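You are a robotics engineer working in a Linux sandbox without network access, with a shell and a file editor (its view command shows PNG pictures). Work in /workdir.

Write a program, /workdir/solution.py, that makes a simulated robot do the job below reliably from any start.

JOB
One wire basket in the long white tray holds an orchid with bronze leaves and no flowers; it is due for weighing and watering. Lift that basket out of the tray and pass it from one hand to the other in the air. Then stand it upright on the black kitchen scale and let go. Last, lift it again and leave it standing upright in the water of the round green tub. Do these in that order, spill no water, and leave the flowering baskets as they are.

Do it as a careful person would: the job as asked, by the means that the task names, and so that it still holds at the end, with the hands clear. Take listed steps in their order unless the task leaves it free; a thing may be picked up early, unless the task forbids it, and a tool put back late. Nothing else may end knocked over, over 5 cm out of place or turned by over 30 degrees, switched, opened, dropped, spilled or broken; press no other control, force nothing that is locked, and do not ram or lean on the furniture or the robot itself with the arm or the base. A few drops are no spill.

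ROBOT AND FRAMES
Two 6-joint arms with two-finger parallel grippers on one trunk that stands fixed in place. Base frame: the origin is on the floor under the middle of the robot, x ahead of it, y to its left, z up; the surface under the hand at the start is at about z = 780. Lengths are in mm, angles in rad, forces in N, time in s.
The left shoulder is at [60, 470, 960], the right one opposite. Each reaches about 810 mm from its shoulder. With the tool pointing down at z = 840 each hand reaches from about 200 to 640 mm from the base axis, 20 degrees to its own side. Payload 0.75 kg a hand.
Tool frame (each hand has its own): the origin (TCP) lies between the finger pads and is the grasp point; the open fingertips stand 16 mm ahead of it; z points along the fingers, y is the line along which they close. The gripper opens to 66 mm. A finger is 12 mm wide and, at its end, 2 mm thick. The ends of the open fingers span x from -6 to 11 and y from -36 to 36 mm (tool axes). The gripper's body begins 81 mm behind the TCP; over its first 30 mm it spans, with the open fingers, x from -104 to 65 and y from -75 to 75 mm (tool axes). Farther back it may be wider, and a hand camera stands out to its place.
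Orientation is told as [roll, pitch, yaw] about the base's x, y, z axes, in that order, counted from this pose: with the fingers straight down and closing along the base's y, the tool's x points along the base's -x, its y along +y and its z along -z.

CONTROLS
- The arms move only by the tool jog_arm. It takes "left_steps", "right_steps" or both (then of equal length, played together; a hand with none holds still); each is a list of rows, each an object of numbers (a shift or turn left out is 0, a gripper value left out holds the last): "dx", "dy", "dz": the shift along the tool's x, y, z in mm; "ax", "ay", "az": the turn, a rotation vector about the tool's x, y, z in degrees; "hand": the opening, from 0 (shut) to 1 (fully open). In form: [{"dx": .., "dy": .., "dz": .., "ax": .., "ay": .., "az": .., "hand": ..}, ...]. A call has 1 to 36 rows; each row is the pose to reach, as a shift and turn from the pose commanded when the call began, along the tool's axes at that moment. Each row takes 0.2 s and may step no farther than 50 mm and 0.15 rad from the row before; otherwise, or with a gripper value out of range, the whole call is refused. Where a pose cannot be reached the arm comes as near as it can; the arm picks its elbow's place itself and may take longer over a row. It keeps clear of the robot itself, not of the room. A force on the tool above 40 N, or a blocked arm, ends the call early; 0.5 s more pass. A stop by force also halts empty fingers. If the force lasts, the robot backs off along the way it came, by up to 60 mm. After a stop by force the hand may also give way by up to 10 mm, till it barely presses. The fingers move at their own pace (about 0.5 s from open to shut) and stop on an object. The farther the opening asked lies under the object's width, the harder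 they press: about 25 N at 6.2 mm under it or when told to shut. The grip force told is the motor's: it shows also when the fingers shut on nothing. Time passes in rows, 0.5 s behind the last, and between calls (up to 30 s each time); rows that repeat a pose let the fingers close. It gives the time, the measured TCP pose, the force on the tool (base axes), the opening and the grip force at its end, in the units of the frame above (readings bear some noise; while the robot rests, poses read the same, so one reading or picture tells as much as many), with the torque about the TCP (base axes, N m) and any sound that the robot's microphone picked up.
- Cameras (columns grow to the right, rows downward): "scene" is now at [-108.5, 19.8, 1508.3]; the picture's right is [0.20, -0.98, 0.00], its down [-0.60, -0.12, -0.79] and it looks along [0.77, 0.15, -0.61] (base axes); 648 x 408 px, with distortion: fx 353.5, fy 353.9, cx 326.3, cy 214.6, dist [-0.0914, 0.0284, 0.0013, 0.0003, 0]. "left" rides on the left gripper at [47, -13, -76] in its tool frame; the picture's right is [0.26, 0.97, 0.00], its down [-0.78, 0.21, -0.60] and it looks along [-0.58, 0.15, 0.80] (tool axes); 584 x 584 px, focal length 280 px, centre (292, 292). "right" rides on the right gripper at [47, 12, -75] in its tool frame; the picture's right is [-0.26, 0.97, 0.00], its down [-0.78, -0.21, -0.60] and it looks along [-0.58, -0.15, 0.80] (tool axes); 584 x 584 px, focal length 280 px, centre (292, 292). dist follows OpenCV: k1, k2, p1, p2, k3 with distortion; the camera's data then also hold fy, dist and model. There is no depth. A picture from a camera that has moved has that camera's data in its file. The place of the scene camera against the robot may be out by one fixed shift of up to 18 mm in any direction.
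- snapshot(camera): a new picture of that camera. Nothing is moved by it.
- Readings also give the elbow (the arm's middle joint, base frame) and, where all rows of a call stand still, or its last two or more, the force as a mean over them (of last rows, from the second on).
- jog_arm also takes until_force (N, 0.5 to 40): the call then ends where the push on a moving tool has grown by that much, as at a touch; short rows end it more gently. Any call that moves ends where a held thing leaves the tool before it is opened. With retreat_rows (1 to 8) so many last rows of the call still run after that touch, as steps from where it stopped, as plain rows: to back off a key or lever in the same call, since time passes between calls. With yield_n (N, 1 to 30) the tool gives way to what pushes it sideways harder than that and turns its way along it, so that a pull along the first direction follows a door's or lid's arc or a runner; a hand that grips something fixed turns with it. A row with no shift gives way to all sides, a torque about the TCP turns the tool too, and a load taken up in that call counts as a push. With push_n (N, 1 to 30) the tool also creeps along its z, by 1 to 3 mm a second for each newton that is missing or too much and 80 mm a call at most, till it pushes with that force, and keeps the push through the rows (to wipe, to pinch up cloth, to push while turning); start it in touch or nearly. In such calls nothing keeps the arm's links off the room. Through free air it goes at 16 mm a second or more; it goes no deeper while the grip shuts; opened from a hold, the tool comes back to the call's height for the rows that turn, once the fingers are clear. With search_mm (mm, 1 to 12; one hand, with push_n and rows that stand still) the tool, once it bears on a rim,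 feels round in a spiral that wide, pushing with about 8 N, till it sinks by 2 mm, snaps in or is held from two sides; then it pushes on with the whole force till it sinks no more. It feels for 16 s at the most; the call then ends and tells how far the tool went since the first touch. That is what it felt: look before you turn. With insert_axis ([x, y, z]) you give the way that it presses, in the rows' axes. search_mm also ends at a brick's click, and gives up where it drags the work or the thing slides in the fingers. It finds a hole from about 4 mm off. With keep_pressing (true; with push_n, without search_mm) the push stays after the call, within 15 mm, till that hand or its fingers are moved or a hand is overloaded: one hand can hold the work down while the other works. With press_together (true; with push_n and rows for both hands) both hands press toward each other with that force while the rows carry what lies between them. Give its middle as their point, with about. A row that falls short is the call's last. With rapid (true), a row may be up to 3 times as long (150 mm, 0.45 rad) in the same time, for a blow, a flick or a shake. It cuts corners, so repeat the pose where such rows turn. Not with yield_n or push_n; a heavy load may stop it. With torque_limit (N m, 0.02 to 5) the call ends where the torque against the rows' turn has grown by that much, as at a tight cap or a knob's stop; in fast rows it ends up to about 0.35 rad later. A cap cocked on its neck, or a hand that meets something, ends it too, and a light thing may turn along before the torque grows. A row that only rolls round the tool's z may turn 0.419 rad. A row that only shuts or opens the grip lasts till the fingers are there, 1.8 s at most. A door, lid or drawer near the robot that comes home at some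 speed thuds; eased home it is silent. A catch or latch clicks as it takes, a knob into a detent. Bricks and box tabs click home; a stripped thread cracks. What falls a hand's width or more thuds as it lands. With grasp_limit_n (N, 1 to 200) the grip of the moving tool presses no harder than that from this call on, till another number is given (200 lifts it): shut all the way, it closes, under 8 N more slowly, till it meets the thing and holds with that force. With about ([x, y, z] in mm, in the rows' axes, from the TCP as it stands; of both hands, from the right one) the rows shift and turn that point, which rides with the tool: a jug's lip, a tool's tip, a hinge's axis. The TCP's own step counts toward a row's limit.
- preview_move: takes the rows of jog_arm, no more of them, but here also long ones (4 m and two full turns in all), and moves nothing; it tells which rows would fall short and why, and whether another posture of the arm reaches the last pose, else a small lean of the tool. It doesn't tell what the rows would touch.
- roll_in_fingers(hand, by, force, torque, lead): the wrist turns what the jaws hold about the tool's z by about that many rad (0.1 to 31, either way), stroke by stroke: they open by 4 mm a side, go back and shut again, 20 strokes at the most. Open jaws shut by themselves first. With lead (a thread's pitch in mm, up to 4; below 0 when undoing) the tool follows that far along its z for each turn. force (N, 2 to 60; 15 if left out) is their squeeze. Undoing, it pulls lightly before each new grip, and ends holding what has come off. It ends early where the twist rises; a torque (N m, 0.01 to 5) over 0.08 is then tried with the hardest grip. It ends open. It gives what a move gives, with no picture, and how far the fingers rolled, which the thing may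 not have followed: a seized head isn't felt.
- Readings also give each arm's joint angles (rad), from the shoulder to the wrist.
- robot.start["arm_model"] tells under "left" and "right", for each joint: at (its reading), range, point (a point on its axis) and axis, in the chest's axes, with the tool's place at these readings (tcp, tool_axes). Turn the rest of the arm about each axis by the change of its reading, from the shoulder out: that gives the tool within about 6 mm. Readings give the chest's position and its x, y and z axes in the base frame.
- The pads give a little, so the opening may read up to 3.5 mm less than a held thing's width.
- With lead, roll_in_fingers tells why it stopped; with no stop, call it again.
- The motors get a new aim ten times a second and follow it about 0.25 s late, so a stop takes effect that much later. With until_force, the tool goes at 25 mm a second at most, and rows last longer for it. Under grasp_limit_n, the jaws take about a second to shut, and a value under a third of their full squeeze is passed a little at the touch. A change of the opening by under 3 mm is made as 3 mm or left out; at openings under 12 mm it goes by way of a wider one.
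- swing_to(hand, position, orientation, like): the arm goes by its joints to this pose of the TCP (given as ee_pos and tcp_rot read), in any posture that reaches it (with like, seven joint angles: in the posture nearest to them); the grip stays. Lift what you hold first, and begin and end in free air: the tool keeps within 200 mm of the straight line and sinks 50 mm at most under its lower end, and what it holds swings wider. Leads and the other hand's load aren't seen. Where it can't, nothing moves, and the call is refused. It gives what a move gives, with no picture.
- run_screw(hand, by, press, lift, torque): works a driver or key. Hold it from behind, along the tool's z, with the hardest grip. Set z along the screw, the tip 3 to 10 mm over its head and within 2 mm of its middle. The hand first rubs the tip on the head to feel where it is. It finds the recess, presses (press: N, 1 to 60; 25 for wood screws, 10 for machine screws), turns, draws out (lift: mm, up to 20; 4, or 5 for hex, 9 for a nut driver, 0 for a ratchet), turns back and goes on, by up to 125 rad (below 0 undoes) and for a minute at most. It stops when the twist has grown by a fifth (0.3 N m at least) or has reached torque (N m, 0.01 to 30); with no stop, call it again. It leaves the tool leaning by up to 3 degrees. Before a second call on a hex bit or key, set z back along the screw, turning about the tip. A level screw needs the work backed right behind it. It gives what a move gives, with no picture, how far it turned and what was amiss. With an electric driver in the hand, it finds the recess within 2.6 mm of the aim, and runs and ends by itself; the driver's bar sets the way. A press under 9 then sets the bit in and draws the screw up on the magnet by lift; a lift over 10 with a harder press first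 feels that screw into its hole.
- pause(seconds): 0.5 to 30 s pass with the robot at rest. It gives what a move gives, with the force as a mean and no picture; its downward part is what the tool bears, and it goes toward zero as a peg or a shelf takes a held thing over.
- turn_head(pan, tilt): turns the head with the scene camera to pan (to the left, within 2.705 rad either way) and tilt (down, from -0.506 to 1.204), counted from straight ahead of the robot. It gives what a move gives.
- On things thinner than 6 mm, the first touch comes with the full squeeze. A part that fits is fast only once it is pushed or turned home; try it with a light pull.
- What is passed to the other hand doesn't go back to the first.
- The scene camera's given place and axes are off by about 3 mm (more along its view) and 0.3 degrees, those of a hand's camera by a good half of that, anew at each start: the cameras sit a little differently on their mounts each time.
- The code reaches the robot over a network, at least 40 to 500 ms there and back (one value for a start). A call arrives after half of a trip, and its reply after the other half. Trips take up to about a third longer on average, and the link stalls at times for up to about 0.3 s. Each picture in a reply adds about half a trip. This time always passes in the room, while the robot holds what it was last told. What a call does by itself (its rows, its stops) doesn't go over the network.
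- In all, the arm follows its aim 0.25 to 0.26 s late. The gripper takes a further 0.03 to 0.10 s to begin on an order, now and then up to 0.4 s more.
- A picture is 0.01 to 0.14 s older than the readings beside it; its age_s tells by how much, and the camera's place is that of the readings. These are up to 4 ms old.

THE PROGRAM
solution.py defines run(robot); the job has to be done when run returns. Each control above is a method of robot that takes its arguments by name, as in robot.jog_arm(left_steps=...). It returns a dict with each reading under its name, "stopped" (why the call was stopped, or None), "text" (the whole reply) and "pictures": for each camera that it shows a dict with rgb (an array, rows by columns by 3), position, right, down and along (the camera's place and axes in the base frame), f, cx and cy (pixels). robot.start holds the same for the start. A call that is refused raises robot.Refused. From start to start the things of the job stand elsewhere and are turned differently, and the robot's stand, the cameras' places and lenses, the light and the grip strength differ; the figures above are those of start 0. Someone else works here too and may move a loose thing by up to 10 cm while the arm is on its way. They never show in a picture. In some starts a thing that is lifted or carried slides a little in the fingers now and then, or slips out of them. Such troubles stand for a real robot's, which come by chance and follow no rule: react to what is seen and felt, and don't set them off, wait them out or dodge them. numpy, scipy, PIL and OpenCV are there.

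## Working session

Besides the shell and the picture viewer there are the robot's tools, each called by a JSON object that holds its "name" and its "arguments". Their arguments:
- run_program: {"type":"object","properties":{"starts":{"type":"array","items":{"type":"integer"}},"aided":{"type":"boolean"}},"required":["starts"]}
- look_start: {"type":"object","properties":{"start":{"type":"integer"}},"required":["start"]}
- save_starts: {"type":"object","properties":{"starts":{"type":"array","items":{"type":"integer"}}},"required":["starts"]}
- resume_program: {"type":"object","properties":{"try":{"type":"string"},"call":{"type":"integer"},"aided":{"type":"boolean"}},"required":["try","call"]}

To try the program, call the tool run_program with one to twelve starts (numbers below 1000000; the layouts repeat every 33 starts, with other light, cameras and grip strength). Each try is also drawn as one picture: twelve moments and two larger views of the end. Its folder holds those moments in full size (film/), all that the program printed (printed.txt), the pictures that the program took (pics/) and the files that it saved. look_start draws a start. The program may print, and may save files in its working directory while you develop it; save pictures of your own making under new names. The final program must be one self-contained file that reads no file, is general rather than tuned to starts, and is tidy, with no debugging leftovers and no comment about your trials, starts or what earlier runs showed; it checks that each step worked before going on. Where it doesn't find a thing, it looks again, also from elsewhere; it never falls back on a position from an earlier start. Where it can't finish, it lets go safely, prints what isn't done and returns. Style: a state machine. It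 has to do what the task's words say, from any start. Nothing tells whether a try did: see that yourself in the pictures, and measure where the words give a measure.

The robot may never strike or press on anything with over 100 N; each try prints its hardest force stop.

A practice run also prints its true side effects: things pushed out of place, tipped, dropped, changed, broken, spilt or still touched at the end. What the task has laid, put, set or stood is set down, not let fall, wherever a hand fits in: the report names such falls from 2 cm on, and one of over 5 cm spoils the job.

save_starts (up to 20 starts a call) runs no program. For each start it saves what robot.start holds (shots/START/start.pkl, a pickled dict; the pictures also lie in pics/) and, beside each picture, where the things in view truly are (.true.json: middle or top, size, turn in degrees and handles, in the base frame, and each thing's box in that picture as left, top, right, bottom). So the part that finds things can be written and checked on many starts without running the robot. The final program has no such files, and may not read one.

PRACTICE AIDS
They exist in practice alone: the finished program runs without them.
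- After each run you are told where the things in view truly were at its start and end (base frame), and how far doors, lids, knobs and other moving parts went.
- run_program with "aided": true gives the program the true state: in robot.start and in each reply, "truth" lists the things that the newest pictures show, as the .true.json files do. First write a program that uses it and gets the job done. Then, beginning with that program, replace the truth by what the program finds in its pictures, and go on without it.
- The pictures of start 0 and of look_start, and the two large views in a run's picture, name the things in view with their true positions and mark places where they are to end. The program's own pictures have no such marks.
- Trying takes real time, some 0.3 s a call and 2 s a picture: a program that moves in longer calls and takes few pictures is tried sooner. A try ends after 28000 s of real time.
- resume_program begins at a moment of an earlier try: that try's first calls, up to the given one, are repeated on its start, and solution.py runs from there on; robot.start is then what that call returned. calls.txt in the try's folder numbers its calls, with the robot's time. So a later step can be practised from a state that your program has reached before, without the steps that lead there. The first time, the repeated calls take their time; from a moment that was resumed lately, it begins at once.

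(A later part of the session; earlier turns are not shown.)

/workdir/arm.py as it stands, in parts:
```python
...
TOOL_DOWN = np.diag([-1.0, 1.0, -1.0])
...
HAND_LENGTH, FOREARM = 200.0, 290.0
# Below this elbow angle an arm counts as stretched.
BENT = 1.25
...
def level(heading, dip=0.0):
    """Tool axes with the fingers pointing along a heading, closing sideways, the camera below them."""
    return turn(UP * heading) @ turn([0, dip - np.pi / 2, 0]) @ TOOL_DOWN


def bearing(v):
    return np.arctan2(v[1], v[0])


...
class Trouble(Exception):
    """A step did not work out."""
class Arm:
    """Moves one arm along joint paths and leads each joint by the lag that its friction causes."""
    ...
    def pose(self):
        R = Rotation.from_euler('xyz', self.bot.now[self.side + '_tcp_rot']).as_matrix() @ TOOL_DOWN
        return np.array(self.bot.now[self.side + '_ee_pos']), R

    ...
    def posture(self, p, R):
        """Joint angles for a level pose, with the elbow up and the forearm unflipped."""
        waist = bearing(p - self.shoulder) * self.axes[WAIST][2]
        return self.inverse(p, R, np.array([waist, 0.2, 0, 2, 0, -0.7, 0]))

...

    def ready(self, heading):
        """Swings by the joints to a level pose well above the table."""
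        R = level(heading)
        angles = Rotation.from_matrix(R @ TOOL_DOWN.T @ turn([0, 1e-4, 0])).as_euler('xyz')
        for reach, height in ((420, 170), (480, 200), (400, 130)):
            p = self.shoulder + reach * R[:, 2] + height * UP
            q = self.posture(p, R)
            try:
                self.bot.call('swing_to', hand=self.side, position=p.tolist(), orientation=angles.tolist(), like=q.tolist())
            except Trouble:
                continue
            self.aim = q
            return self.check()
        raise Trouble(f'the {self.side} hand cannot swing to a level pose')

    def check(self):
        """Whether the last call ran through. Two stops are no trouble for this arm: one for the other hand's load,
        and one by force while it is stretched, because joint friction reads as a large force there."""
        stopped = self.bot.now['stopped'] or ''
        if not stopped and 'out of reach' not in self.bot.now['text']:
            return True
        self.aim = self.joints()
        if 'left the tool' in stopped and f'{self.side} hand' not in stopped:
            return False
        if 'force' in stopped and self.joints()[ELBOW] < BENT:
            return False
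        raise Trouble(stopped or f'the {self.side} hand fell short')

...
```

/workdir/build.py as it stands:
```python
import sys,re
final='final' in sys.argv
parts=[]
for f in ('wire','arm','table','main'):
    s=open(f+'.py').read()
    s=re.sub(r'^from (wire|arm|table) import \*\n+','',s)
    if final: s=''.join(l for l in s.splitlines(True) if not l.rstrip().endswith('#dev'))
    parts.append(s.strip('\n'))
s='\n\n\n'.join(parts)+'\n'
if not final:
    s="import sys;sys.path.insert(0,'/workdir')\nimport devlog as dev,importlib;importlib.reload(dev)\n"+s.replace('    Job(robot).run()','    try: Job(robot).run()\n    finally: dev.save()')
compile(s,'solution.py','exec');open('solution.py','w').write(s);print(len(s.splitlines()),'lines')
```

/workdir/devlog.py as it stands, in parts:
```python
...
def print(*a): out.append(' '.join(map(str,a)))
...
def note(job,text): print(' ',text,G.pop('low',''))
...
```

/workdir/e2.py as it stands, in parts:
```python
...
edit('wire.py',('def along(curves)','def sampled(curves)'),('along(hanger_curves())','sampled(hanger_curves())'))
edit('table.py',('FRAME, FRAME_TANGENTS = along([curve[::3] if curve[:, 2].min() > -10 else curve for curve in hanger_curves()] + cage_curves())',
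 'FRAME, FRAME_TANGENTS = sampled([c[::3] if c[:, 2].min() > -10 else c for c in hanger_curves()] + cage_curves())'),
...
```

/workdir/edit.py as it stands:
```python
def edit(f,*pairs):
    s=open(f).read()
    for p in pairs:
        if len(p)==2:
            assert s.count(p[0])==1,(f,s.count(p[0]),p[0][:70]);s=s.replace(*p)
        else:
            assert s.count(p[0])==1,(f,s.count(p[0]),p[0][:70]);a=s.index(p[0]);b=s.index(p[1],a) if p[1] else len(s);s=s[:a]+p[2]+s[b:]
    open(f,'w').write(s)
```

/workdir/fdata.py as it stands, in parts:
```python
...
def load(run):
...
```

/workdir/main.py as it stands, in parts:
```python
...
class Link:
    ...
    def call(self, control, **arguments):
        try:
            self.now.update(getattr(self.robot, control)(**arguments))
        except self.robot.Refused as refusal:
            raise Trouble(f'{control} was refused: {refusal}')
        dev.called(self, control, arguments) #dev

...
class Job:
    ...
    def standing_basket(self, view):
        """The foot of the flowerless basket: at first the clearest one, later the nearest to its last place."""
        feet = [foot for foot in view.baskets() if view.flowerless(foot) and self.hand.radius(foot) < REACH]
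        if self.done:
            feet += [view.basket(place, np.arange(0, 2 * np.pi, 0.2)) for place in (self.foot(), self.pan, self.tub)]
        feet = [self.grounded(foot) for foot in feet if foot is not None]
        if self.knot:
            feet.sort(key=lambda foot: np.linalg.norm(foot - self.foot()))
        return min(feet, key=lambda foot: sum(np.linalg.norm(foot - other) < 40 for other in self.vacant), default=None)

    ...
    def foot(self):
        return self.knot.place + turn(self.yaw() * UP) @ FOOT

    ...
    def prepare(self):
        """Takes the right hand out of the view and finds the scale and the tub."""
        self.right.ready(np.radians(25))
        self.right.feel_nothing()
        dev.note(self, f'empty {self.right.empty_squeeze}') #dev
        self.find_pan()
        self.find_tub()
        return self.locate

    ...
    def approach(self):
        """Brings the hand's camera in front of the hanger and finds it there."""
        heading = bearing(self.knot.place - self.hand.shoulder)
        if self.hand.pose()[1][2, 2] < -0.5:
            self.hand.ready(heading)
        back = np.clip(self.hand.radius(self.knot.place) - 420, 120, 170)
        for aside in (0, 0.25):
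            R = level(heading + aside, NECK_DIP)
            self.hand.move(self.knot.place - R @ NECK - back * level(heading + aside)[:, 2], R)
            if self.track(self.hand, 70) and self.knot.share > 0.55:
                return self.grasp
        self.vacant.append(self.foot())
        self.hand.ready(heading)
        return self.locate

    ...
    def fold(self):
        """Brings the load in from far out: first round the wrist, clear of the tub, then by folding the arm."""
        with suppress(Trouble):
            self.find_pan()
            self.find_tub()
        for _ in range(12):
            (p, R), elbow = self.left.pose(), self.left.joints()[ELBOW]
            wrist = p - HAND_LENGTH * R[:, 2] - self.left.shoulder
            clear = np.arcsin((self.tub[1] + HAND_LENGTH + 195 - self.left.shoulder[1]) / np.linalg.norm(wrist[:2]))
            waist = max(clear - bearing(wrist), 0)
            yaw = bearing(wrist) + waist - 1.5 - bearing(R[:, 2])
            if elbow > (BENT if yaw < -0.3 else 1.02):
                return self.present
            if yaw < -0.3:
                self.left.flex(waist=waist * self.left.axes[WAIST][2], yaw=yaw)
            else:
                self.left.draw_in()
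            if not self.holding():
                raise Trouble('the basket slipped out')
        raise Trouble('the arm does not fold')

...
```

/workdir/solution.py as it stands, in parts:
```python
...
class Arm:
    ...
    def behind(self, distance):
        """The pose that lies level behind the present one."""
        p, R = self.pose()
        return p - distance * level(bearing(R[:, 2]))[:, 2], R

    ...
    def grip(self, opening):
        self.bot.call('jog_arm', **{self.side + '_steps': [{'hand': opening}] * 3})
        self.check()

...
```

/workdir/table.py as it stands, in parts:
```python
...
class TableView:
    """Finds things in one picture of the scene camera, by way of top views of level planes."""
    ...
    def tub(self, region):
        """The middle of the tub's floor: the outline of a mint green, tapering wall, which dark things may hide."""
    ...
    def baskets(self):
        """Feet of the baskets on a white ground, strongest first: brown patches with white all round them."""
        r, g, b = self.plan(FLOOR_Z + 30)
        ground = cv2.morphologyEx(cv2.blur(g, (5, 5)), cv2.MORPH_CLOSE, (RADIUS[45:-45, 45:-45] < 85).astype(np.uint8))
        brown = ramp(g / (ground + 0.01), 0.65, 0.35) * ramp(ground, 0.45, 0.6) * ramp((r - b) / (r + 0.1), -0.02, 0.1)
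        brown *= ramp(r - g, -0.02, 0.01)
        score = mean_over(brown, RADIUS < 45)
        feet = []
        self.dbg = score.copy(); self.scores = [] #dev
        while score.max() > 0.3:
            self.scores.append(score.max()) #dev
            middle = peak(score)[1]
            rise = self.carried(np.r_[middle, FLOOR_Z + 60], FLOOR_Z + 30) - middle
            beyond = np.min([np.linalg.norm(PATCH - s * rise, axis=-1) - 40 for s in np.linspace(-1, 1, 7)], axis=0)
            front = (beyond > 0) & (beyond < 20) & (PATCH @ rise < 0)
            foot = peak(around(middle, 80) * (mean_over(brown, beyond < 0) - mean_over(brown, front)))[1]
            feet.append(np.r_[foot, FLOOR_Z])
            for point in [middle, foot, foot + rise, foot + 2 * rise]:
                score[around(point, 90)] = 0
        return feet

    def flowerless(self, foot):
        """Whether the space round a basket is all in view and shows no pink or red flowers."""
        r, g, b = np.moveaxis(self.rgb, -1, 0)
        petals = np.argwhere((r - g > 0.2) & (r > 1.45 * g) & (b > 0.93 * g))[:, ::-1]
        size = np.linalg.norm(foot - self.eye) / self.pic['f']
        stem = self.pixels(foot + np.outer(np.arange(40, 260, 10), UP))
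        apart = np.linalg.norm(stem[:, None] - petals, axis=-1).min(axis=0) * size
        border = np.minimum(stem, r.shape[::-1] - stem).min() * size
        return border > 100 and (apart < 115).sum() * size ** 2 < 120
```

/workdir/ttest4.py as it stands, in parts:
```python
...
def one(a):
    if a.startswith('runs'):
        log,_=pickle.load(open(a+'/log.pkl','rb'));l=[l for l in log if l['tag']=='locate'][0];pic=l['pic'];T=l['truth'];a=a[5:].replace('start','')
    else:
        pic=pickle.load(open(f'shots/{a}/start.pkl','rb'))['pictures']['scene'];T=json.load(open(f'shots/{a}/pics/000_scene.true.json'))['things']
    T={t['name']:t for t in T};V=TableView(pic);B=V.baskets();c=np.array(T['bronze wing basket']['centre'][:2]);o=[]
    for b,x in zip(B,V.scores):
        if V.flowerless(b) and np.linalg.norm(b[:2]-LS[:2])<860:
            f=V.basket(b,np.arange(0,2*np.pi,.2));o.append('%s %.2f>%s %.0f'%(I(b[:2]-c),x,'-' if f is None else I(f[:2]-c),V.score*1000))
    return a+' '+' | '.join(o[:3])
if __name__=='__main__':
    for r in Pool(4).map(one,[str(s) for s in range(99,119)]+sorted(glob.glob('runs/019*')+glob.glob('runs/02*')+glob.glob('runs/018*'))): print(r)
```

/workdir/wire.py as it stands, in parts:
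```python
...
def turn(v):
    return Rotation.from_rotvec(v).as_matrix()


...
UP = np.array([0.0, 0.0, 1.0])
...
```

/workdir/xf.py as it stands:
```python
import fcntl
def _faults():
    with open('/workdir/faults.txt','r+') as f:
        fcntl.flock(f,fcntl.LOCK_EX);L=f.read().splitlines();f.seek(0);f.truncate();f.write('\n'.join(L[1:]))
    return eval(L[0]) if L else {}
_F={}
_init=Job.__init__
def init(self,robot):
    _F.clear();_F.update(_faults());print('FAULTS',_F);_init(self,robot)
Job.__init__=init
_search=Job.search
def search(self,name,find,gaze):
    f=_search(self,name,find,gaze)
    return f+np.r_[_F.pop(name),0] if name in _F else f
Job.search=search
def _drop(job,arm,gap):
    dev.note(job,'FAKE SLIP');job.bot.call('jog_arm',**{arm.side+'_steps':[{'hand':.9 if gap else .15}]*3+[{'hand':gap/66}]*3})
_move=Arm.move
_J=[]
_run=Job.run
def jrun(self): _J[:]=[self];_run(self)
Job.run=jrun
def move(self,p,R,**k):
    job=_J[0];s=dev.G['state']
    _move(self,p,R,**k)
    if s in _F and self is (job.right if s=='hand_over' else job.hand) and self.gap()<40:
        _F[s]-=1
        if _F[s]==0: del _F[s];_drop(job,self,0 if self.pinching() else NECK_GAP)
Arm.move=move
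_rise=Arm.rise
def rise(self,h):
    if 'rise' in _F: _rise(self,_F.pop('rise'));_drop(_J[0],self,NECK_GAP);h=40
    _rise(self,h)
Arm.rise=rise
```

View /workdir/v/a.png

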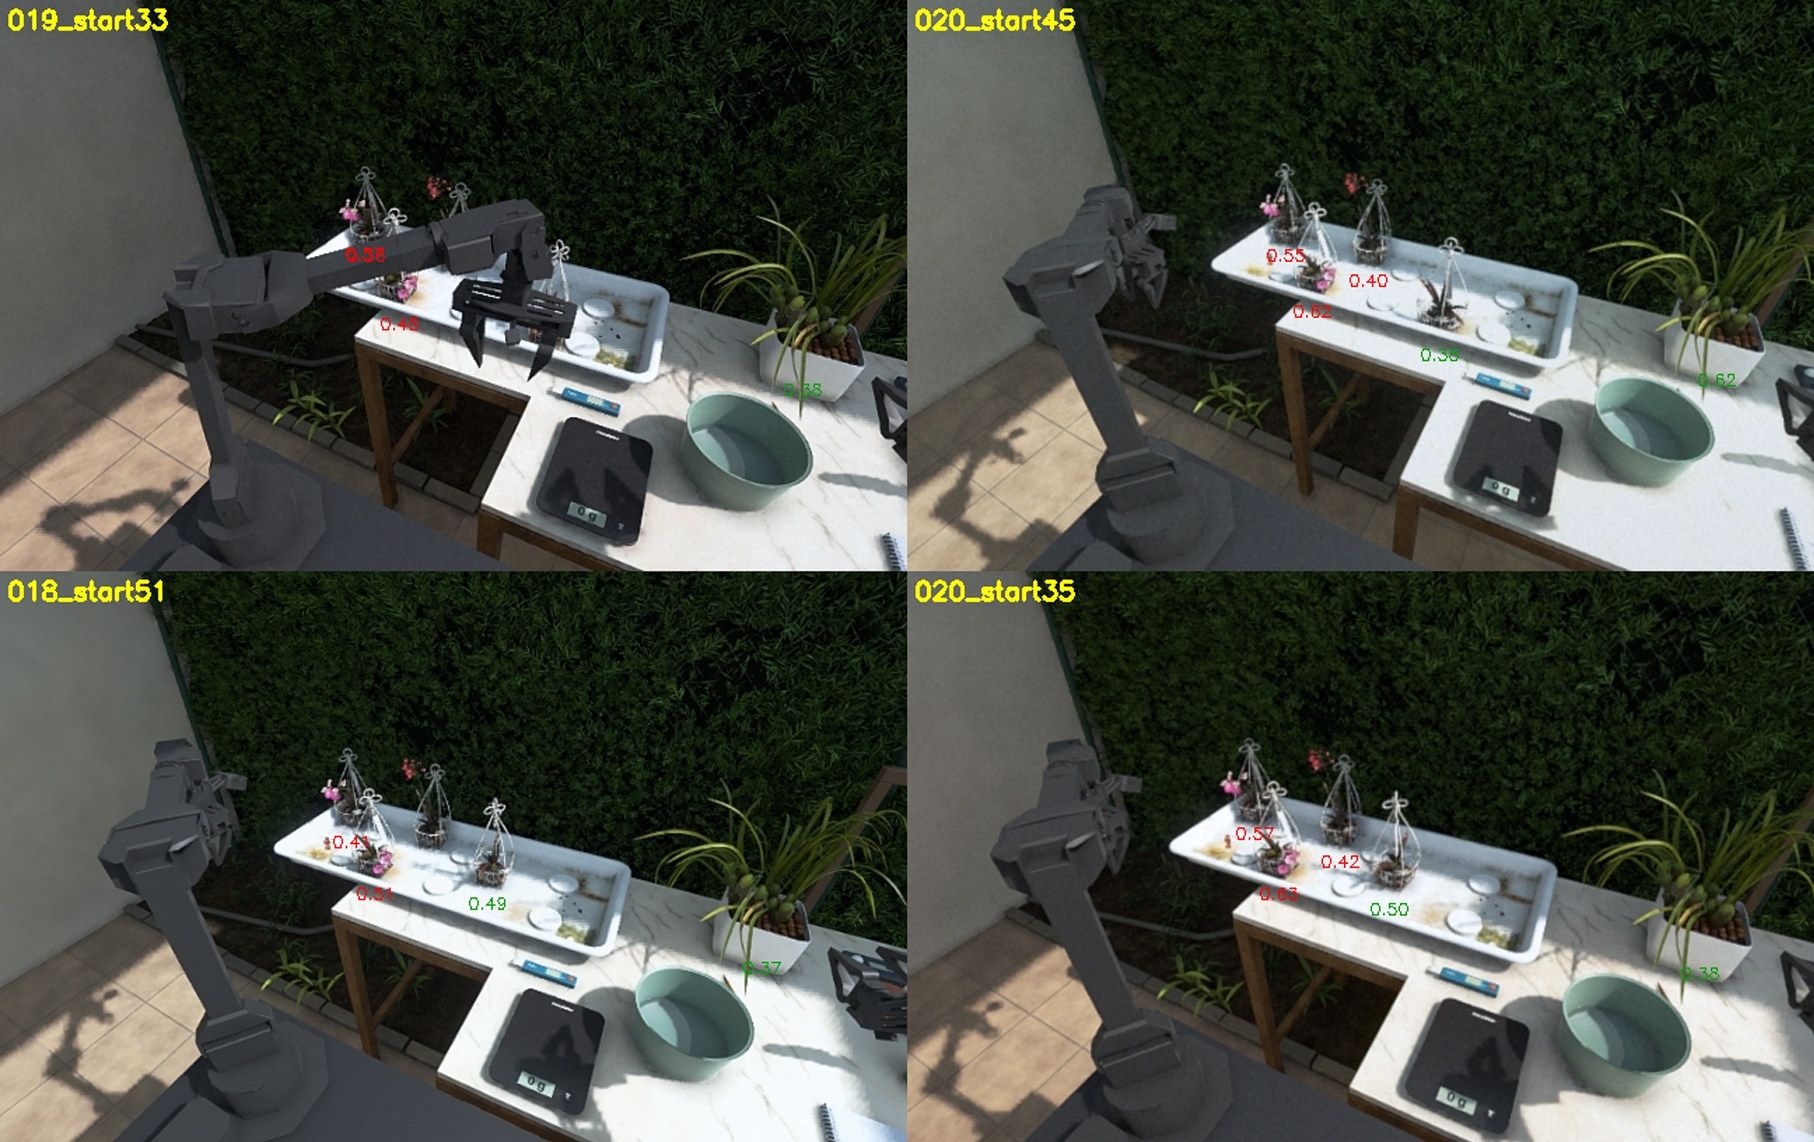

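```bash
cd /workdir; sed -n 3,16p runs/019_start33/dev.txt | cut -c1-170; grep -n "def locate" -A12 runs/019_start33/solution.py
```

```text
 [1] found tub [ 535. -200.  784.] 0.71 0.94 err [5. 0.]  TRUE [ 766.  219. 1007.] yaw 59 tilt 0 foot 784
== locate t=5 call 4 gaps 65.9 65.9 N 0.0 0.1
 [2] found basket None 0.00  
 [3] found basket None 0.00  
 [4] found basket None 0.00  
 [5] found basket None 0.00  
 [6] found basket [747.5 207.5 784. ] 0.00 err [ -9.5 -13.5] 
== approach t=17 call 14 gaps 65.9 65.9 N 0.1 0.1
 [7] L ok 0.89 6 [ 749.8  197.  1019.6] d17 tool [  8.3 -11.8 162.4] yaw 58 up [-3.8 -4.3] head -21 gap 65.9  TRUE [ 766.  219. 1007.] yaw 59 tilt 0 foot 784
== grasp t=24 call 17 gaps 65.9 65.9 N 0.0 0.1
 [8] L ok 0.84 5 [ 753.5  205.5 1021.5] d9 tool [ 1.9  7.6 90.1] yaw 60 up [-2.1 -5.3] head -2 gap 65.9  TRUE [ 766.  219. 1007.] yaw 59 tilt 0 foot 784
 [9] L ok 0.83 39 [ 753.2  206.9 1017.4] d4 tool [-2.   1.2 31.5] yaw 59 up [-2.5 -5.1] head -1 gap 65.9  TRUE [ 766.  219. 1007.] yaw 59 tilt 0 foot 784
 [10] L ok 0.72 29 [ 751.4  207.3 1012.5] d5 tool [-11.1   1.  -13.5] yaw 59 up [-2.5 -5.2] head -2 gap 65.9  TRUE [ 766.  219. 1007.] yaw 59 tilt 0 foot 784
== lift t=38 call 24 gaps 21.6 65.9 N 10.7 0.1
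827:    def locate(self):
828-        """Finds the basket with the scene camera."""
829-        in_tray = self.knot is None or self.foot()[1] > self.pan[1] + 120
830-        self.expect(self.search('basket', self.standing_basket, TRAY_GAZE if in_tray else TABLE_GAZE))
831-        return self.approach
832-
833-    def approach(self):
834-        """Brings the hand's camera in front of the hanger and finds it there."""
835-        heading = bearing(self.knot.place - self.hand.shoulder)
836-        if self.hand.pose()[1][2, 2] < -0.5:
837-            self.hand.ready(heading)
838-        back = np.clip(self.hand.radius(self.knot.place) - 420, 120, 170)
839-        for aside in (0, 0.25):
```

```bash
cd /workdir; cat > ttest5.py <<'E'
import re
src=open('table.py').read().replace('score.max() > 0.3:','score.max() > 0.13:').replace("return border > 100 and","self.area=(apart<115).sum()*size**2;self.border=border\n        return border > 100 and")
exec(src)
import pickle,json,time,sys,glob
from multiprocessing import Pool
cv2.setNumThreads(1)
I=lambda v:None if v is None else str(tuple(int(round(x)) for x in v[:2])).replace(' ','')
LS=np.array([60,470,960.])
def one(a):
    log,_=pickle.load(open(a+'/log.pkl','rb'));l=[l for l in log if l['tag']=='locate'][0];pic=l['pic'];T=l['truth'];a=a[5:].replace('start','')
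    T={t['name']:t for t in T};V=TableView(pic);B=V.baskets();c=np.array(T['bronze wing basket']['centre'][:2]);o=[];fl=[];t=''
    for b,x in zip(B,V.scores):
        if np.linalg.norm(b[:2]-LS[:2])>900: continue
        ok=V.flowerless(b)
        if np.linalg.norm(b[:2]-c)<60: t+='T %.2f a%.0f '%(x,V.area)
        elif ok: o.append('%s %.2f'%(I(b),x))
        elif V.border>100: fl.append('%.0f'%V.area)
    return a+' '+t+'| fl '+' '.join(fl)+' | '+' '.join(o[:3])
if __name__=='__main__':
    for r in Pool(4).map(one,sorted(glob.glob('runs/01[34589]*')+glob.glob('runs/02*'))): print(r)
E
time python3 ttest5.py
```

```text
013_1 T 0.71 a0 T 0.15 a0 | fl 1975 774 2013 | (412,250) 0.18 (828,98) 0.17
013_2 T 0.68 a0 | fl 1892 811 1912 801 1056 | (832,88) 0.20 (430,240) 0.19
013_4 T 0.62 a0 T 0.16 a0 | fl 1877 862 1851 | (852,95) 0.19 (418,252) 0.18
013_5 T 0.68 a0 | fl 1940 819 1909 | (415,255) 0.17 (830,98) 0.17
014_10 T 0.54 a0 | fl 1576 849 1555 | (830,95) 0.18 (412,250) 0.16
014_11 T 0.60 a0 | fl 1531 | (470,202) 0.18
014_12 T 0.67 a0 | fl 1667 805 | (510,198) 0.19 (512,82) 0.16 (398,-55) 0.14
014_13 T 0.40 a0 | fl 1444 | (472,168) 0.15
014_6 T 0.57 a0 | fl 2047 863 2020 851 1405 | (412,255) 0.18 (838,102) 0.17
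014_8 T 0.60 a0 T 0.16 a0 | fl 1751 705 695 1801 774 | (838,88) 0.20 (420,245) 0.19
015_10 T 0.57 a0 | fl 1668 843 1598 | (832,95) 0.18 (415,255) 0.16
015_14 T 0.49 a0 | fl 1289 1260 | (470,252) 0.13
015_15 T 0.39 a0 | fl 1408 | (462,160) 0.15 (825,222) 0.14
015_16 T 0.70 a0 | fl 2171 941 2149 928 | (425,258) 0.18 (872,102) 0.17
015_17 T 0.62 a0 | fl 1434 | (468,202) 0.16
015_18 T 0.57 a0 | fl 2009 1053 | (412,242) 0.17 (830,92) 0.15
015_19 T 0.59 a0 | fl 1293 | (510,155) 0.16
015_8 T 0.62 a0 T 0.16 a0 | fl 1830 843 832 1749 925 | (840,88) 0.19 (420,245) 0.19
018_19 T 0.56 a0 | fl 1255 1117 | (508,155) 0.16
018_41 T 0.64 a0 T 0.18 a0 | fl 2000 880 1968 868 | (422,245) 0.19 (835,90) 0.18
018_51 T 0.49 a0 | fl 1473 788 | (125,988) 0.20 (862,102) 0.16 (430,248) 0.14
018_52 T 0.56 a0 | fl 1407 1360 | (492,155) 0.16
019_33 T 0.14 a0 | fl 1278 | (528,202) 0.14
019_34 T 0.68 a0 | fl 1729 1761 | (850,90) 0.17 (422,248) 0.15
019_35 T 0.53 a0 | fl 1615 903 1578 891 | (425,250) 0.18 (842,95) 0.15
019_36 T 0.66 a0 T 0.14 a0 | fl 1591 1569 | (468,212) 0.17
019_37 T 0.64 a0 T 0.15 a0 | fl 1676 784 1653 | (420,248) 0.17 (835,92) 0.16
019_38 T 0.65 a0 | fl 1991 929 1824 | (848,88) 0.16 (425,245) 0.16
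019_39 T 0.53 a0 | fl 1665 794 | (418,252) 0.18
019_40 T 0.61 a0 | fl 1769 954 1812 941 | (415,200) 0.19
020_35 T 0.50 a0 | fl 1744 899 1795 | (425,250) 0.18 (842,95) 0.15
020_42 T 0.64 a0 | fl 1862 881 | (418,202) 0.18
020_44 T 0.62 a0 | fl 1558 1480 | (458,198) 0.18
020_45 T 0.38 a0 | fl 1411 | (540,218) 0.18 (862,282) 0.15
021_43 T 0.60 a0 | fl 1869 926 1860 | (430,238) 0.17 (838,88) 0.16
021_46 T 0.58 a0 | fl 1373 1355 | (472,162) 0.18
021_47 T 0.56 a0 T 0.13 a0 | fl 1649 1546 | (878,98) 0.15 (462,250) 0.15
021_48 T 0.59 a0 T 0.14 a0 | fl 1211 1285 422 | (415,20) 0.25 (508,168) 0.20
real	0m17.339s
user	0m26.594s
sys	0m6.131s
```

```bash
cd /workdir; python3 - <<'E'
from edit import edit
edit('table.py',("score.max() > 0.3:","score.max() > 0.26:"))
edit('arm.py',
("# Below this elbow angle","# The headings at which the hands hide neither the tray nor the table from the scene camera.\nPARKED = {'left': np.radians(50), 'right': np.radians(25)}\n# Below this elbow angle"),
("    def ready(self, heading):","    def check(self):",'''    def ready(self, heading):
        """Swings by the joints to a level pose well above the table."""
        R = level(heading)
        angles = Rotation.from_matrix(R @ TOOL_DOWN.T @ turn([0, 1e-4, 0])).as_euler('xyz').tolist()
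        for reach, height in ((420, 170), (480, 200), (400, 130)):
            p = self.shoulder + reach * R[:, 2] + height * UP
            q = self.posture(p, R)
            if q is None:
                continue
            try:
                self.bot.call('swing_to', hand=self.side, position=p.tolist(), orientation=angles, like=q.tolist())
            except Trouble:
                continue
            self.aim = q
            return self.check()
        raise Trouble(f'the {self.side} hand cannot swing to a level pose')

    def park(self):
        self.ready(PARKED[self.side])

'''))
edit('main.py',
("        self.right.ready(np.radians(25))\n","        self.right.park()\n"),
("        in_tray = self.knot is None","        self.hand.park()\n        in_tray = self.knot is None"),
("        if self.hand.pose()[1][2, 2] < -0.5:\n            self.hand.ready(heading)\n","        self.hand.ready(heading)\n"),
("        self.vacant.append(self.foot())\n        self.hand.ready(heading)\n","        self.vacant.append(self.foot())\n"),
('''        if self.done:
            feet += [view''','''        if self.done:
            feet = [foot for foot in feet if np.linalg.norm(foot - self.foot()) < 200]
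            feet += [view'''),
("            clear = np.arcsin((self.tub[1] + HAND_LENGTH + 195 - self.left.shoulder[1]) / np.linalg.norm(wrist[:2]))\n            waist = max(clear - bearing(wrist), 0)\n",
 "            clear = (self.tub[1] + HAND_LENGTH + 195 - self.left.shoulder[1]) / np.linalg.norm(wrist[:2])\n            waist = max(np.arcsin(np.clip(clear, -1, 1)) - bearing(wrist), 0)\n"),
)
E
python3 - <<'E'
import sys;sys.path.insert(0,'/workdir')
from arm import *
import pickle
class B: now=pickle.load(open('/workdir/shots/0/start.pkl','rb'))
A=Arm(B,'right');print(np.degrees(A.limits).round().tolist())
for r in (300,320,340,360,380,420):
    o=[]
    for z in (995,1010,1130):
        R=level(.5,np.radians(-10));q=A.posture(A.shoulder*[1,1,0]+r*level(.5)[:,2]+z*UP,R);o.append(None if q is None else np.degrees(q)[[1,3,5]].round().tolist())
    print(r,o)
E
```

```text
[[-175.0, 175.0], [-104.0, 70.0], [0.0, 0.0], [2.0, 178.0], [-175.0, 175.0], [-105.0, 126.0], [-175.0, 175.0]]
300 [[1.0, 172.0, -93.0], [-7.0, 171.0, -85.0], [-46.0, 159.0, -33.0]]
320 [[3.0, 168.0, -91.0], [-4.0, 168.0, -84.0], [-40.0, 156.0, -36.0]]
340 [[4.0, 164.0, -88.0], [-1.0, 164.0, -82.0], [-34.0, 153.0, -39.0]]
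360 [[6.0, 160.0, -86.0], [1.0, 160.0, -81.0], [-29.0, 150.0, -41.0]]
380 [[8.0, 156.0, -84.0], [3.0, 156.0, -79.0], [-24.0, 147.0, -43.0]]
420 [[12.0, 148.0, -80.0], [8.0, 148.0, -76.0], [-16.0, 140.0, -44.0]]
```

```bash
cd /workdir; python3 - <<'E'
from edit import edit
edit('xf.py',("    if s in _F and self is","""    if s=='hand_over' and _F.pop('miss',0):
        dev.note(job,'FAKE MISS');self.grip(.4);_move(self,*self.behind(35));self.grip(0)
    if s in _F and self is"""))
E
python3 build.py; cat xf.py >> solution.py
cat > faults.txt <<'E'
{'miss':1}
{'miss':1}
{'miss':1,'weigh':1}
E
```

```text
1062 lines
```

{"name": "run_program", "arguments": {"starts": [101,113,111,114,115,116], "aided": true}}

```text
start 101: the program ran to its end; ended at 232 s after 148 calls; force stops 0; side effects: none; picture: runs/023_start101/film.png
truly, at the start (base frame, mm): bronze wing basket middle [786.0, 391.0, 914.0], turned 173.0 degrees; kitchen scale pan top [378.0, 70.0, 798.0], turned -90.0 degrees; soak tub top [480.0, -150.0, 784.0], turned -90.0 degrees; kitchen scale tare button middle [274.0, 15.0, 799.0], slid to -0.0 (shut 0.0, open 2.0); kitchen scale middle [360.0, 70.0, 789.0], turned -90.0 degrees; soaking tub middle [480.0, -150.0, 831.0], turned -90.0 degrees; feed meter middle [530.0, 136.0, 788.0], turned -90.0 degrees; long orchid leaf middle [657.0, -244.0, 927.0], turned to -0.0 degrees (shut -60.0, open 70.0); long orchid leaf middle [689.0, -211.0, 938.0], turned to 0.0 degrees (shut -60.0, open 70.0)
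truly, at the end (base frame, mm): bronze wing basket middle [484.0, -148.0, 913.0], turned 49.0 degrees; kitchen scale pan top [378.0, 70.0, 798.0], turned -90.0 degrees; bronze wing label middle [489.0, -140.0, 927.0], turned to -2.6 degrees (shut -35.0, open 50.0); long orchid leaf middle [657.0, -244.0, 927.0], turned to -0.0 degrees (shut -60.0, open 70.0); soaking tub middle [480.0, -150.0, 831.0], turned -90.0 degrees; bronze wing orchid middle [482.0, -149.0, 853.0], turned 49.0 degrees; long orchid leaf middle [689.0, -211.0, 938.0], turned to 0.0 degrees (shut -60.0, open 70.0); long orchid leaf middle [708.0, -230.0, 945.0], turned to 0.0 degrees (shut -60.0, open 70.0); long orchid leaf middle [747.0, -139.0, 1049.0], turned to -0.0 degrees (shut -60.0, open 70.0); long orchid leaf middle [726.0, -239.0, 943.0], turned to 0.1 degrees (shut -60.0, open 70.0); long orchid leaf middle [725.0, -196.0, 938.0], turned to 0.0 degrees (shut -60.0, open 70.0); plant mister trigger middle [565.0, -546.0, 960.0], turned to -0.0 degrees (shut 0.0, open 20.0); long orchid leaf middle [779.0, -150.0, 1000.0], turned to 0.0 degrees (shut -60.0, open 70.0); spiral notebook middle [380.0, -446.0, 787.0], turned -90.0 degrees; long orchid leaf middle [783.0, -129.0, 1003.0], turned to 0.0 degrees (shut -60.0, open 70.0); long orchid leaf middle [816.0, -187.0, 1083.0], turned to -0.0 degrees (shut -60.0, open 70.0)
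truly, parts that move: kitchen scale tare button slides from 0 (shut) to 2 (open) mm: -0 at the start, -0 to -0 on the way, -0 at the end; long orchid leaf turns from -60 (shut) to 70 (open) degrees: -0 at the start, -0 to -0 on the way, -0 at the end; long orchid leaf turns from -60 (shut) to 70 (open) degrees: 0 at the start, 0 to 0 on the way, 0 at the end; long orchid leaf turns from -60 (shut) to 70 (open) degrees: 0 at the start, 0 to 0 on the way, 0 at the end; long orchid leaf turns from -60 (shut) to 70 (open) degrees: 0.1 at the start, 0.1 to 0.1 on the way, 0.1 at the end; long orchid leaf turns from -60 (shut) to 70 (open) degrees: 0 at the start, 0 to 0 on the way, 0 at the end; long orchid leaf turns from -60 (shut) to 70 (open) degrees: -0 at the start, -0 to -0 on the way, -0 at the end; long orchid leaf turns from -60 (shut) to 70 (open) degrees: -0 at the start, -0 to -0 on the way, -0 at the end
FAULTS {'miss': 1}
hand_over: the right hand does not hold the ring
recover: stopped in row 3 (left hand): the held thing left the tool; the commanded pose is now the measured one
The basket has been passed, weighed and stands in the tub.

start 113: the program ran to its end; ended at 285 s after 157 calls; force stops 0; side effects: basket bronze went back to the first hand; picture: runs/023_start113/film.png
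truly, at the start (base frame, mm): bronze wing basket middle [768.0, 288.0, 914.0], turned -95.0 degrees; kitchen scale pan top [428.0, 70.0, 798.0], turned -90.0 degrees; soak tub top [530.0, -150.0, 784.0], turned -90.0 degrees; kitchen scale middle [410.0, 70.0, 789.0], turned -90.0 degrees; kitchen scale tare button middle [324.0, 15.0, 799.0], slid to -0.0 (shut 0.0, open 2.0); feed meter middle [580.0, 136.0, 788.0], turned -90.0 degrees; feed meter key middle [580.0, 74.0, 797.0], slid to -0.0 (shut 0.0, open 2.0); soaking tub middle [530.0, -150.0, 831.0], turned -90.0 degrees; bronze wing label middle [771.0, 277.0, 928.0], turned to -0.0 degrees (shut -35.0, open 50.0)
truly, at the end (base frame, mm): bronze wing basket middle [550.0, -158.0, 913.0], turned -145.0 degrees; kitchen scale pan top [428.0, 70.0, 798.0], turned -90.0 degrees; soak tub top [530.0, -150.0, 784.0], turned -90.0 degrees; bronze wing label middle [543.0, -162.0, 927.0], turned to -4.0 degrees (shut -35.0, open 50.0); soaking tub middle [530.0, -150.0, 831.0], turned -90.0 degrees; long orchid leaf middle [707.0, -244.0, 927.0], turned to -0.0 degrees (shut -60.0, open 70.0); bronze wing orchid middle [548.0, -160.0, 848.0], turned -145.0 degrees; long orchid leaf middle [739.0, -211.0, 938.0], turned to 0.0 degrees (shut -60.0, open 70.0); long orchid leaf middle [758.0, -230.0, 945.0], turned to 0.0 degrees (shut -60.0, open 70.0); long orchid leaf middle [797.0, -139.0, 1049.0], turned to -0.0 degrees (shut -60.0, open 70.0); long orchid leaf middle [776.0, -239.0, 943.0], turned to 0.1 degrees (shut -60.0, open 70.0); long orchid leaf middle [775.0, -196.0, 938.0], turned to 0.0 degrees (shut -60.0, open 70.0); spiral notebook middle [430.0, -446.0, 787.0], turned -90.0 degrees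; long orchid leaf middle [829.0, -150.0, 1000.0], turned to 0.0 degrees (shut -60.0, open 70.0); long orchid leaf middle [833.0, -129.0, 1003.0], turned to 0.0 degrees (shut -60.0, open 70.0); kitchen scale tare button middle [324.0, 15.0, 799.0], slid to -0.0 (shut 0.0, open 2.0)
truly, parts that move: kitchen scale tare button slides from 0 (shut) to 2 (open) mm: -0 at the start, -0 to -0 on the way, -0 at the end; feed meter key slides from 0 (shut) to 2 (open) mm: -0 at the start, -0 to -0 on the way, -0 at the end; bronze wing label turns from -35 (shut) to 50 (open) degrees: -0 at the start, -4.2 to -0 on the way, -4 at the end; long orchid leaf turns from -60 (shut) to 70 (open) degrees: -0 at the start, -0 to -0 on the way, -0 at the end; plant mister trigger turns from 0 (shut) to 20 (open) degrees: -0 at the start, -0 to -0 on the way, -0 at the end; long orchid leaf turns from -60 (shut) to 70 (open) degrees: 0 at the start, 0 to 0 on the way, 0 at the end; long orchid leaf turns from -60 (shut) to 70 (open) degrees: 0 at the start, 0 to 0 on the way, 0 at the end; long orchid leaf turns from -60 (shut) to 70 (open) degrees: 0.1 at the start, 0.1 to 0.1 on the way, 0.1 at the end
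FAULTS {'miss': 1}
weigh: the basket slipped out
grasp: the hanger is no longer where it was
The basket has been passed, weighed and stands in the tub.

start 111: the program ran to its end; ended at 311 s after 174 calls; force stops 1, the hardest at 40 N; side effects: none; picture: runs/023_start111/film.png
truly, at the start (base frame, mm): bronze wing basket middle [775.0, 264.0, 914.0], turned -119.0 degrees; kitchen scale pan top [478.0, 20.0, 798.0], turned -90.0 degrees; soak tub top [580.0, -200.0, 784.0], turned -90.0 degrees; kitchen scale tare button middle [374.0, -35.0, 799.0], slid to -0.0 (shut 0.0, open 2.0); kitchen scale middle [460.0, 20.0, 789.0], turned -90.0 degrees; soaking tub middle [580.0, -200.0, 831.0], turned -90.0 degrees; feed meter middle [630.0, 85.0, 788.0], turned -90.0 degrees
truly, at the end (base frame, mm): bronze wing basket middle [554.0, -193.0, 914.0], turned -144.0 degrees; kitchen scale pan top [478.0, 20.0, 798.0], turned -90.0 degrees; bronze wing label middle [547.0, -198.0, 928.0], turned to -3.7 degrees (shut -35.0, open 50.0); bronze wing orchid middle [557.0, -188.0, 857.0], turned -144.0 degrees; soaking tub middle [580.0, -200.0, 831.0], turned -90.0 degrees; long orchid leaf middle [757.0, -294.0, 927.0], turned to -0.0 degrees (shut -60.0, open 70.0); long orchid leaf middle [789.0, -261.0, 938.0], turned to 0.0 degrees (shut -60.0, open 70.0); long orchid leaf middle [808.0, -280.0, 945.0], turned to 0.0 degrees (shut -60.0, open 70.0); long orchid leaf middle [847.0, -189.0, 1049.0], turned to -0.0 degrees (shut -60.0, open 70.0); long orchid leaf middle [826.0, -289.0, 943.0], turned to 0.1 degrees (shut -60.0, open 70.0); long orchid leaf middle [825.0, -246.0, 938.0], turned to 0.0 degrees (shut -60.0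, open 70.0); kitchen scale tare button middle [374.0, -35.0, 799.0], slid to -0.0 (shut 0.0, open 2.0); spiral notebook middle [480.0, -497.0, 787.0], turned -90.0 degrees; long orchid leaf middle [879.0, -200.0, 1000.0], turned to 0.0 degrees (shut -60.0, open 70.0)
truly, parts that move: kitchen scale tare button slides from 0 (shut) to 2 (open) mm: -0 at the start, -0 to -0 on the way, -0 at the end; long orchid leaf turns from -60 (shut) to 70 (open) degrees: -0 at the start, -0 to -0 on the way, -0 at the end; long orchid leaf turns from -60 (shut) to 70 (open) degrees: 0 at the start, 0 to 0 on the way, 0 at the end; long orchid leaf turns from -60 (shut) to 70 (open) degrees: 0 at the start, 0 to 0 on the way, 0 at the end; plant mister trigger turns from 0 (shut) to 20 (open) degrees: -0 at the start, -0 to -0 on the way, -0 at the end; long orchid leaf turns from -60 (shut) to 70 (open) degrees: 0.1 at the start, 0.1 to 0.1 on the way, 0.1 at the end; long orchid leaf turns from -60 (shut) to 70 (open) degrees: -0 at the start, -0 to -0 on the way, -0 at the end; long orchid leaf turns from -60 (shut) to 70 (open) degrees: 0 at the start, 0 to 0 on the way, 0 at the end
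FAULTS {'miss': 1, 'weigh': 1}
hand_over: the right hand does not hold the ring
weigh: the basket slipped out
The basket has been passed, weighed and stands in the tub.

start 114: the program ran to its end; ended at 220 s after 120 calls; force stops 0; side effects: none; picture: runs/023_start114/film.png
truly, at the start (base frame, mm): bronze wing basket middle [739.0, 204.0, 914.0], turned -112.0 degrees; kitchen scale pan top [428.0, -30.0, 798.0], turned -90.0 degrees; soak tub top [530.0, -250.0, 784.0], turned -90.0 degrees; kitchen scale tare button middle [324.0, -85.0, 799.0], slid to -0.0 (shut 0.0, open 2.0); kitchen scale middle [410.0, -30.0, 789.0], turned -90.0 degrees; soaking tub middle [530.0, -250.0, 831.0], turned -90.0 degrees; feed meter key middle [580.0, -26.0, 797.0], slid to -0.0 (shut 0.0, open 2.0); feed meter middle [580.0, 36.0, 788.0], turned -90.0 degrees; lava stone middle [718.0, 617.0, 829.0], turned -105.0 degrees; lava stone middle [720.0, 590.0, 829.0], turned 85.0 degrees; lava stone middle [715.0, 564.0, 827.0], turned -79.0 degrees; long orchid leaf middle [707.0, -344.0, 927.0], turned to -0.0 degrees (shut -60.0, open 70.0)
truly, at the end (base frame, mm): bronze wing basket middle [532.0, -259.0, 913.0], turned -145.0 degrees; kitchen scale pan top [428.0, -30.0, 798.0], turned -90.0 degrees; soak tub top [530.0, -250.0, 784.0], turned -90.0 degrees; bronze wing label middle [524.0, -266.0, 927.0], turned to -1.6 degrees (shut -35.0, open 50.0); bronze wing orchid middle [534.0, -258.0, 853.0], turned -146.0 degrees; soaking tub middle [530.0, -250.0, 831.0], turned -90.0 degrees; long orchid leaf middle [707.0, -344.0, 927.0], turned to -0.0 degrees (shut -60.0, open 70.0); long orchid leaf middle [739.0, -311.0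, 938.0], turned to 0.0 degrees (shut -60.0, open 70.0); long orchid leaf middle [758.0, -330.0, 945.0], turned to 0.0 degrees (shut -60.0, open 70.0); long orchid leaf middle [797.0, -239.0, 1049.0], turned to -0.0 degrees (shut -60.0, open 70.0); long orchid leaf middle [776.0, -339.0, 943.0], turned to 0.1 degrees (shut -60.0, open 70.0); spiral notebook middle [430.0, -546.0, 787.0], turned -90.0 degrees; long orchid leaf middle [775.0, -296.0, 938.0], turned to 0.0 degrees (shut -60.0, open 70.0); kitchen scale tare button middle [324.0, -85.0, 799.0], slid to -0.0 (shut 0.0, open 2.0); long orchid leaf middle [829.0, -250.0, 1000.0], turned to 0.0 degrees (shut -60.0, open 70.0); long orchid leaf middle [833.0, -229.0, 1003.0], turned to 0.0 degrees (shut -60.0, open 70.0)
truly, parts that move: kitchen scale tare button slides from 0 (shut) to 2 (open) mm: -0 at the start, -0 to -0 on the way, -0 at the end; feed meter key slides from 0 (shut) to 2 (open) mm: -0 at the start, -0 to -0 on the way, -0 at the end; long orchid leaf turns from -60 (shut) to 70 (open) degrees: -0 at the start, -0 to -0 on the way, -0 at the end; long orchid leaf turns from -60 (shut) to 70 (open) degrees: -0 at the start, -0 to -0 on the way, -0 at the end; long orchid leaf turns from -60 (shut) to 70 (open) degrees: 0 at the start, 0 to 0 on the way, 0 at the end; long orchid leaf turns from -60 (shut) to 70 (open) degrees: 0 at the start, 0 to 0 on the way, 0 at the end; long orchid leaf turns from -60 (shut) to 70 (open) degrees: -0 at the start, -0 to -0 on the way, -0 at the end; long orchid leaf turns from -60 (shut) to 70 (open) degrees: 0 at the start, 0 to 0 on the way, 0 at the end
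FAULTS {}
The basket has been passed, weighed and stands in the tub.

start 115: the program ran to its end; ended at 164 s after 114 calls; force stops 0; side effects: none; picture: runs/023_start115/film.png
truly, at the start (base frame, mm): bronze wing basket middle [724.0, 293.0, 914.0], turned 169.0 degrees; kitchen scale pan top [378.0, 70.0, 798.0], turned -90.0 degrees; soak tub top [480.0, -150.0, 784.0], turned -90.0 degrees; kitchen scale tare button middle [274.0, 15.0, 799.0], slid to -0.0 (shut 0.0, open 2.0); bronze wing label middle [713.0, 291.0, 928.0], turned to -0.0 degrees (shut -35.0, open 50.0); feed meter middle [530.0, 136.0, 788.0], turned -90.0 degrees; kitchen scale middle [360.0, 70.0, 789.0], turned -90.0 degrees; soaking tub middle [480.0, -150.0, 831.0], turned -90.0 degrees; feed meter key middle [530.0, 74.0, 797.0], slid to -0.0 (shut 0.0, open 2.0); bronze wing orchid middle [720.0, 294.0, 849.0], turned 169.0 degrees; long orchid leaf middle [657.0, -244.0, 927.0], turned to -0.0 degrees (shut -60.0, open 70.0)
truly, at the end (base frame, mm): bronze wing basket middle [479.0, -161.0, 913.0], turned 48.0 degrees; kitchen scale pan top [378.0, 70.0, 798.0], turned -90.0 degrees; bronze wing label middle [484.0, -151.0, 927.0], turned to -0.6 degrees (shut -35.0, open 50.0); long orchid leaf middle [657.0, -244.0, 927.0], turned to -0.0 degrees (shut -60.0, open 70.0); soaking tub middle [480.0, -150.0, 831.0], turned -90.0 degrees; bronze wing orchid middle [481.0, -158.0, 848.0], turned 49.0 degrees; long orchid leaf middle [689.0, -211.0, 938.0], turned to 0.0 degrees (shut -60.0, open 70.0); long orchid leaf middle [708.0, -230.0, 945.0], turned to 0.0 degrees (shut -60.0, open 70.0); long orchid leaf middle [747.0, -139.0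, 1049.0], turned to -0.0 degrees (shut -60.0, open 70.0); long orchid leaf middle [726.0, -239.0, 943.0], turned to 0.1 degrees (shut -60.0, open 70.0); long orchid leaf middle [725.0, -196.0, 938.0], turned to 0.0 degrees (shut -60.0, open 70.0); spiral notebook middle [380.0, -446.0, 787.0], turned -90.0 degrees; long orchid leaf middle [779.0, -150.0, 1000.0], turned to 0.0 degrees (shut -60.0, open 70.0); long orchid leaf middle [783.0, -129.0, 1003.0], turned to 0.0 degrees (shut -60.0, open 70.0); long orchid leaf middle [816.0, -187.0, 1083.0], turned to -0.0 degrees (shut -60.0, open 70.0); feed meter middle [530.0, 136.0, 788.0], turned -90.0 degrees
truly, parts that move: kitchen scale tare button slides from 0 (shut) to 2 (open) mm: -0 at the start, -0 to -0 on the way, -0 at the end; bronze wing label turns from -35 (shut) to 50 (open) degrees: -0 at the start, -1 to 0.1 on the way, -0.6 at the end; feed meter key slides from 0 (shut) to 2 (open) mm: -0 at the start, -0 to -0 on the way, -0 at the end; long orchid leaf turns from -60 (shut) to 70 (open) degrees: -0 at the start, -0 to -0 on the way, -0 at the end; long orchid leaf turns from -60 (shut) to 70 (open) degrees: -0 at the start, -0 to -0 on the way, -0 at the end; plant mister trigger turns from 0 (shut) to 20 (open) degrees: -0 at the start, -0 to -0 on the way, -0 at the end; long orchid leaf turns from -60 (shut) to 70 (open) degrees: 0 at the start, 0 to 0 on the way, 0 at the end; long orchid leaf turns from -60 (shut) to 70 (open) degrees: 0 at the start, 0 to 0 on the way, 0 at the end
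FAULTS {}
The basket has been passed, weighed and stands in the tub.

start 116: the program ran to its end; ended at 213 s after 120 calls; force stops 0; side effects: none; picture: runs/023_start116/film.png
truly, at the start (base frame, mm): bronze wing basket middle [737.0, 246.0, 914.0], turned -149.0 degrees; kitchen scale pan top [428.0, 20.0, 798.0], turned -90.0 degrees; soak tub top [530.0, -200.0, 784.0], turned -90.0 degrees; kitchen scale tare button middle [324.0, -35.0, 799.0], slid to -0.0 (shut 0.0, open 2.0); kitchen scale middle [410.0, 20.0, 789.0], turned -90.0 degrees; soaking tub middle [530.0, -200.0, 831.0], turned -90.0 degrees; feed meter middle [580.0, 86.0, 788.0], turned -90.0 degrees; bronze wing label middle [730.0, 237.0, 928.0], turned to -0.0 degrees (shut -35.0, open 50.0); feed meter key middle [580.0, 24.0, 797.0], slid to -0.0 (shut 0.0, open 2.0)
truly, at the end (base frame, mm): bronze wing basket middle [527.0, -215.0, 913.0], turned -141.0 degrees; kitchen scale pan top [428.0, 20.0, 798.0], turned -90.0 degrees; bronze wing label middle [520.0, -222.0, 927.0], turned to -1.8 degrees (shut -35.0, open 50.0); bronze wing orchid middle [530.0, -211.0, 855.0], turned -140.0 degrees; soaking tub middle [530.0, -200.0, 831.0], turned -90.0 degrees; long orchid leaf middle [707.0, -294.0, 927.0], turned to -0.0 degrees (shut -60.0, open 70.0); long orchid leaf middle [739.0, -261.0, 938.0], turned to 0.0 degrees (shut -60.0, open 70.0); long orchid leaf middle [758.0, -280.0, 945.0], turned to 0.0 degrees (shut -60.0, open 70.0); long orchid leaf middle [797.0, -189.0, 1049.0], turned to -0.0 degrees (shut -60.0, open 70.0); long orchid leaf middle [776.0, -289.0, 943.0], turned to 0.1 degrees (shut -60.0, open 70.0); long orchid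 leaf middle [775.0, -246.0, 938.0], turned to 0.0 degrees (shut -60.0, open 70.0); spiral notebook middle [430.0, -496.0, 787.0], turned -90.0 degrees; long orchid leaf middle [829.0, -200.0, 1000.0], turned to 0.0 degrees (shut -60.0, open 70.0); kitchen scale tare button middle [324.0, -35.0, 799.0], slid to -0.0 (shut 0.0, open 2.0); long orchid leaf middle [833.0, -179.0, 1003.0], turned to 0.0 degrees (shut -60.0, open 70.0); long orchid leaf middle [866.0, -237.0, 1083.0], turned to -0.0 degrees (shut -60.0, open 70.0)
truly, parts that move: kitchen scale tare button slides from 0 (shut) to 2 (open) mm: -0 at the start, -0 to -0 on the way, -0 at the end; bronze wing label turns from -35 (shut) to 50 (open) degrees: -0 at the start, -2.2 to -0 on the way, -1.8 at the end; feed meter key slides from 0 (shut) to 2 (open) mm: -0 at the start, -0 to -0 on the way, -0 at the end; long orchid leaf turns from -60 (shut) to 70 (open) degrees: -0 at the start, -0 to -0 on the way, -0 at the end; long orchid leaf turns from -60 (shut) to 70 (open) degrees: 0 at the start, 0 to 0 on the way, 0 at the end; long orchid leaf turns from -60 (shut) to 70 (open) degrees: 0 at the start, 0 to 0 on the way, 0 at the end; long orchid leaf turns from -60 (shut) to 70 (open) degrees: -0 at the start, -0 to -0 on the way, -0 at the end; long orchid leaf turns from -60 (shut) to 70 (open) degrees: 0.1 at the start, 0.1 to 0.1 on the way, 0.1 at the end
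FAULTS {}
The basket has been passed, weighed and stands in the tub.
```

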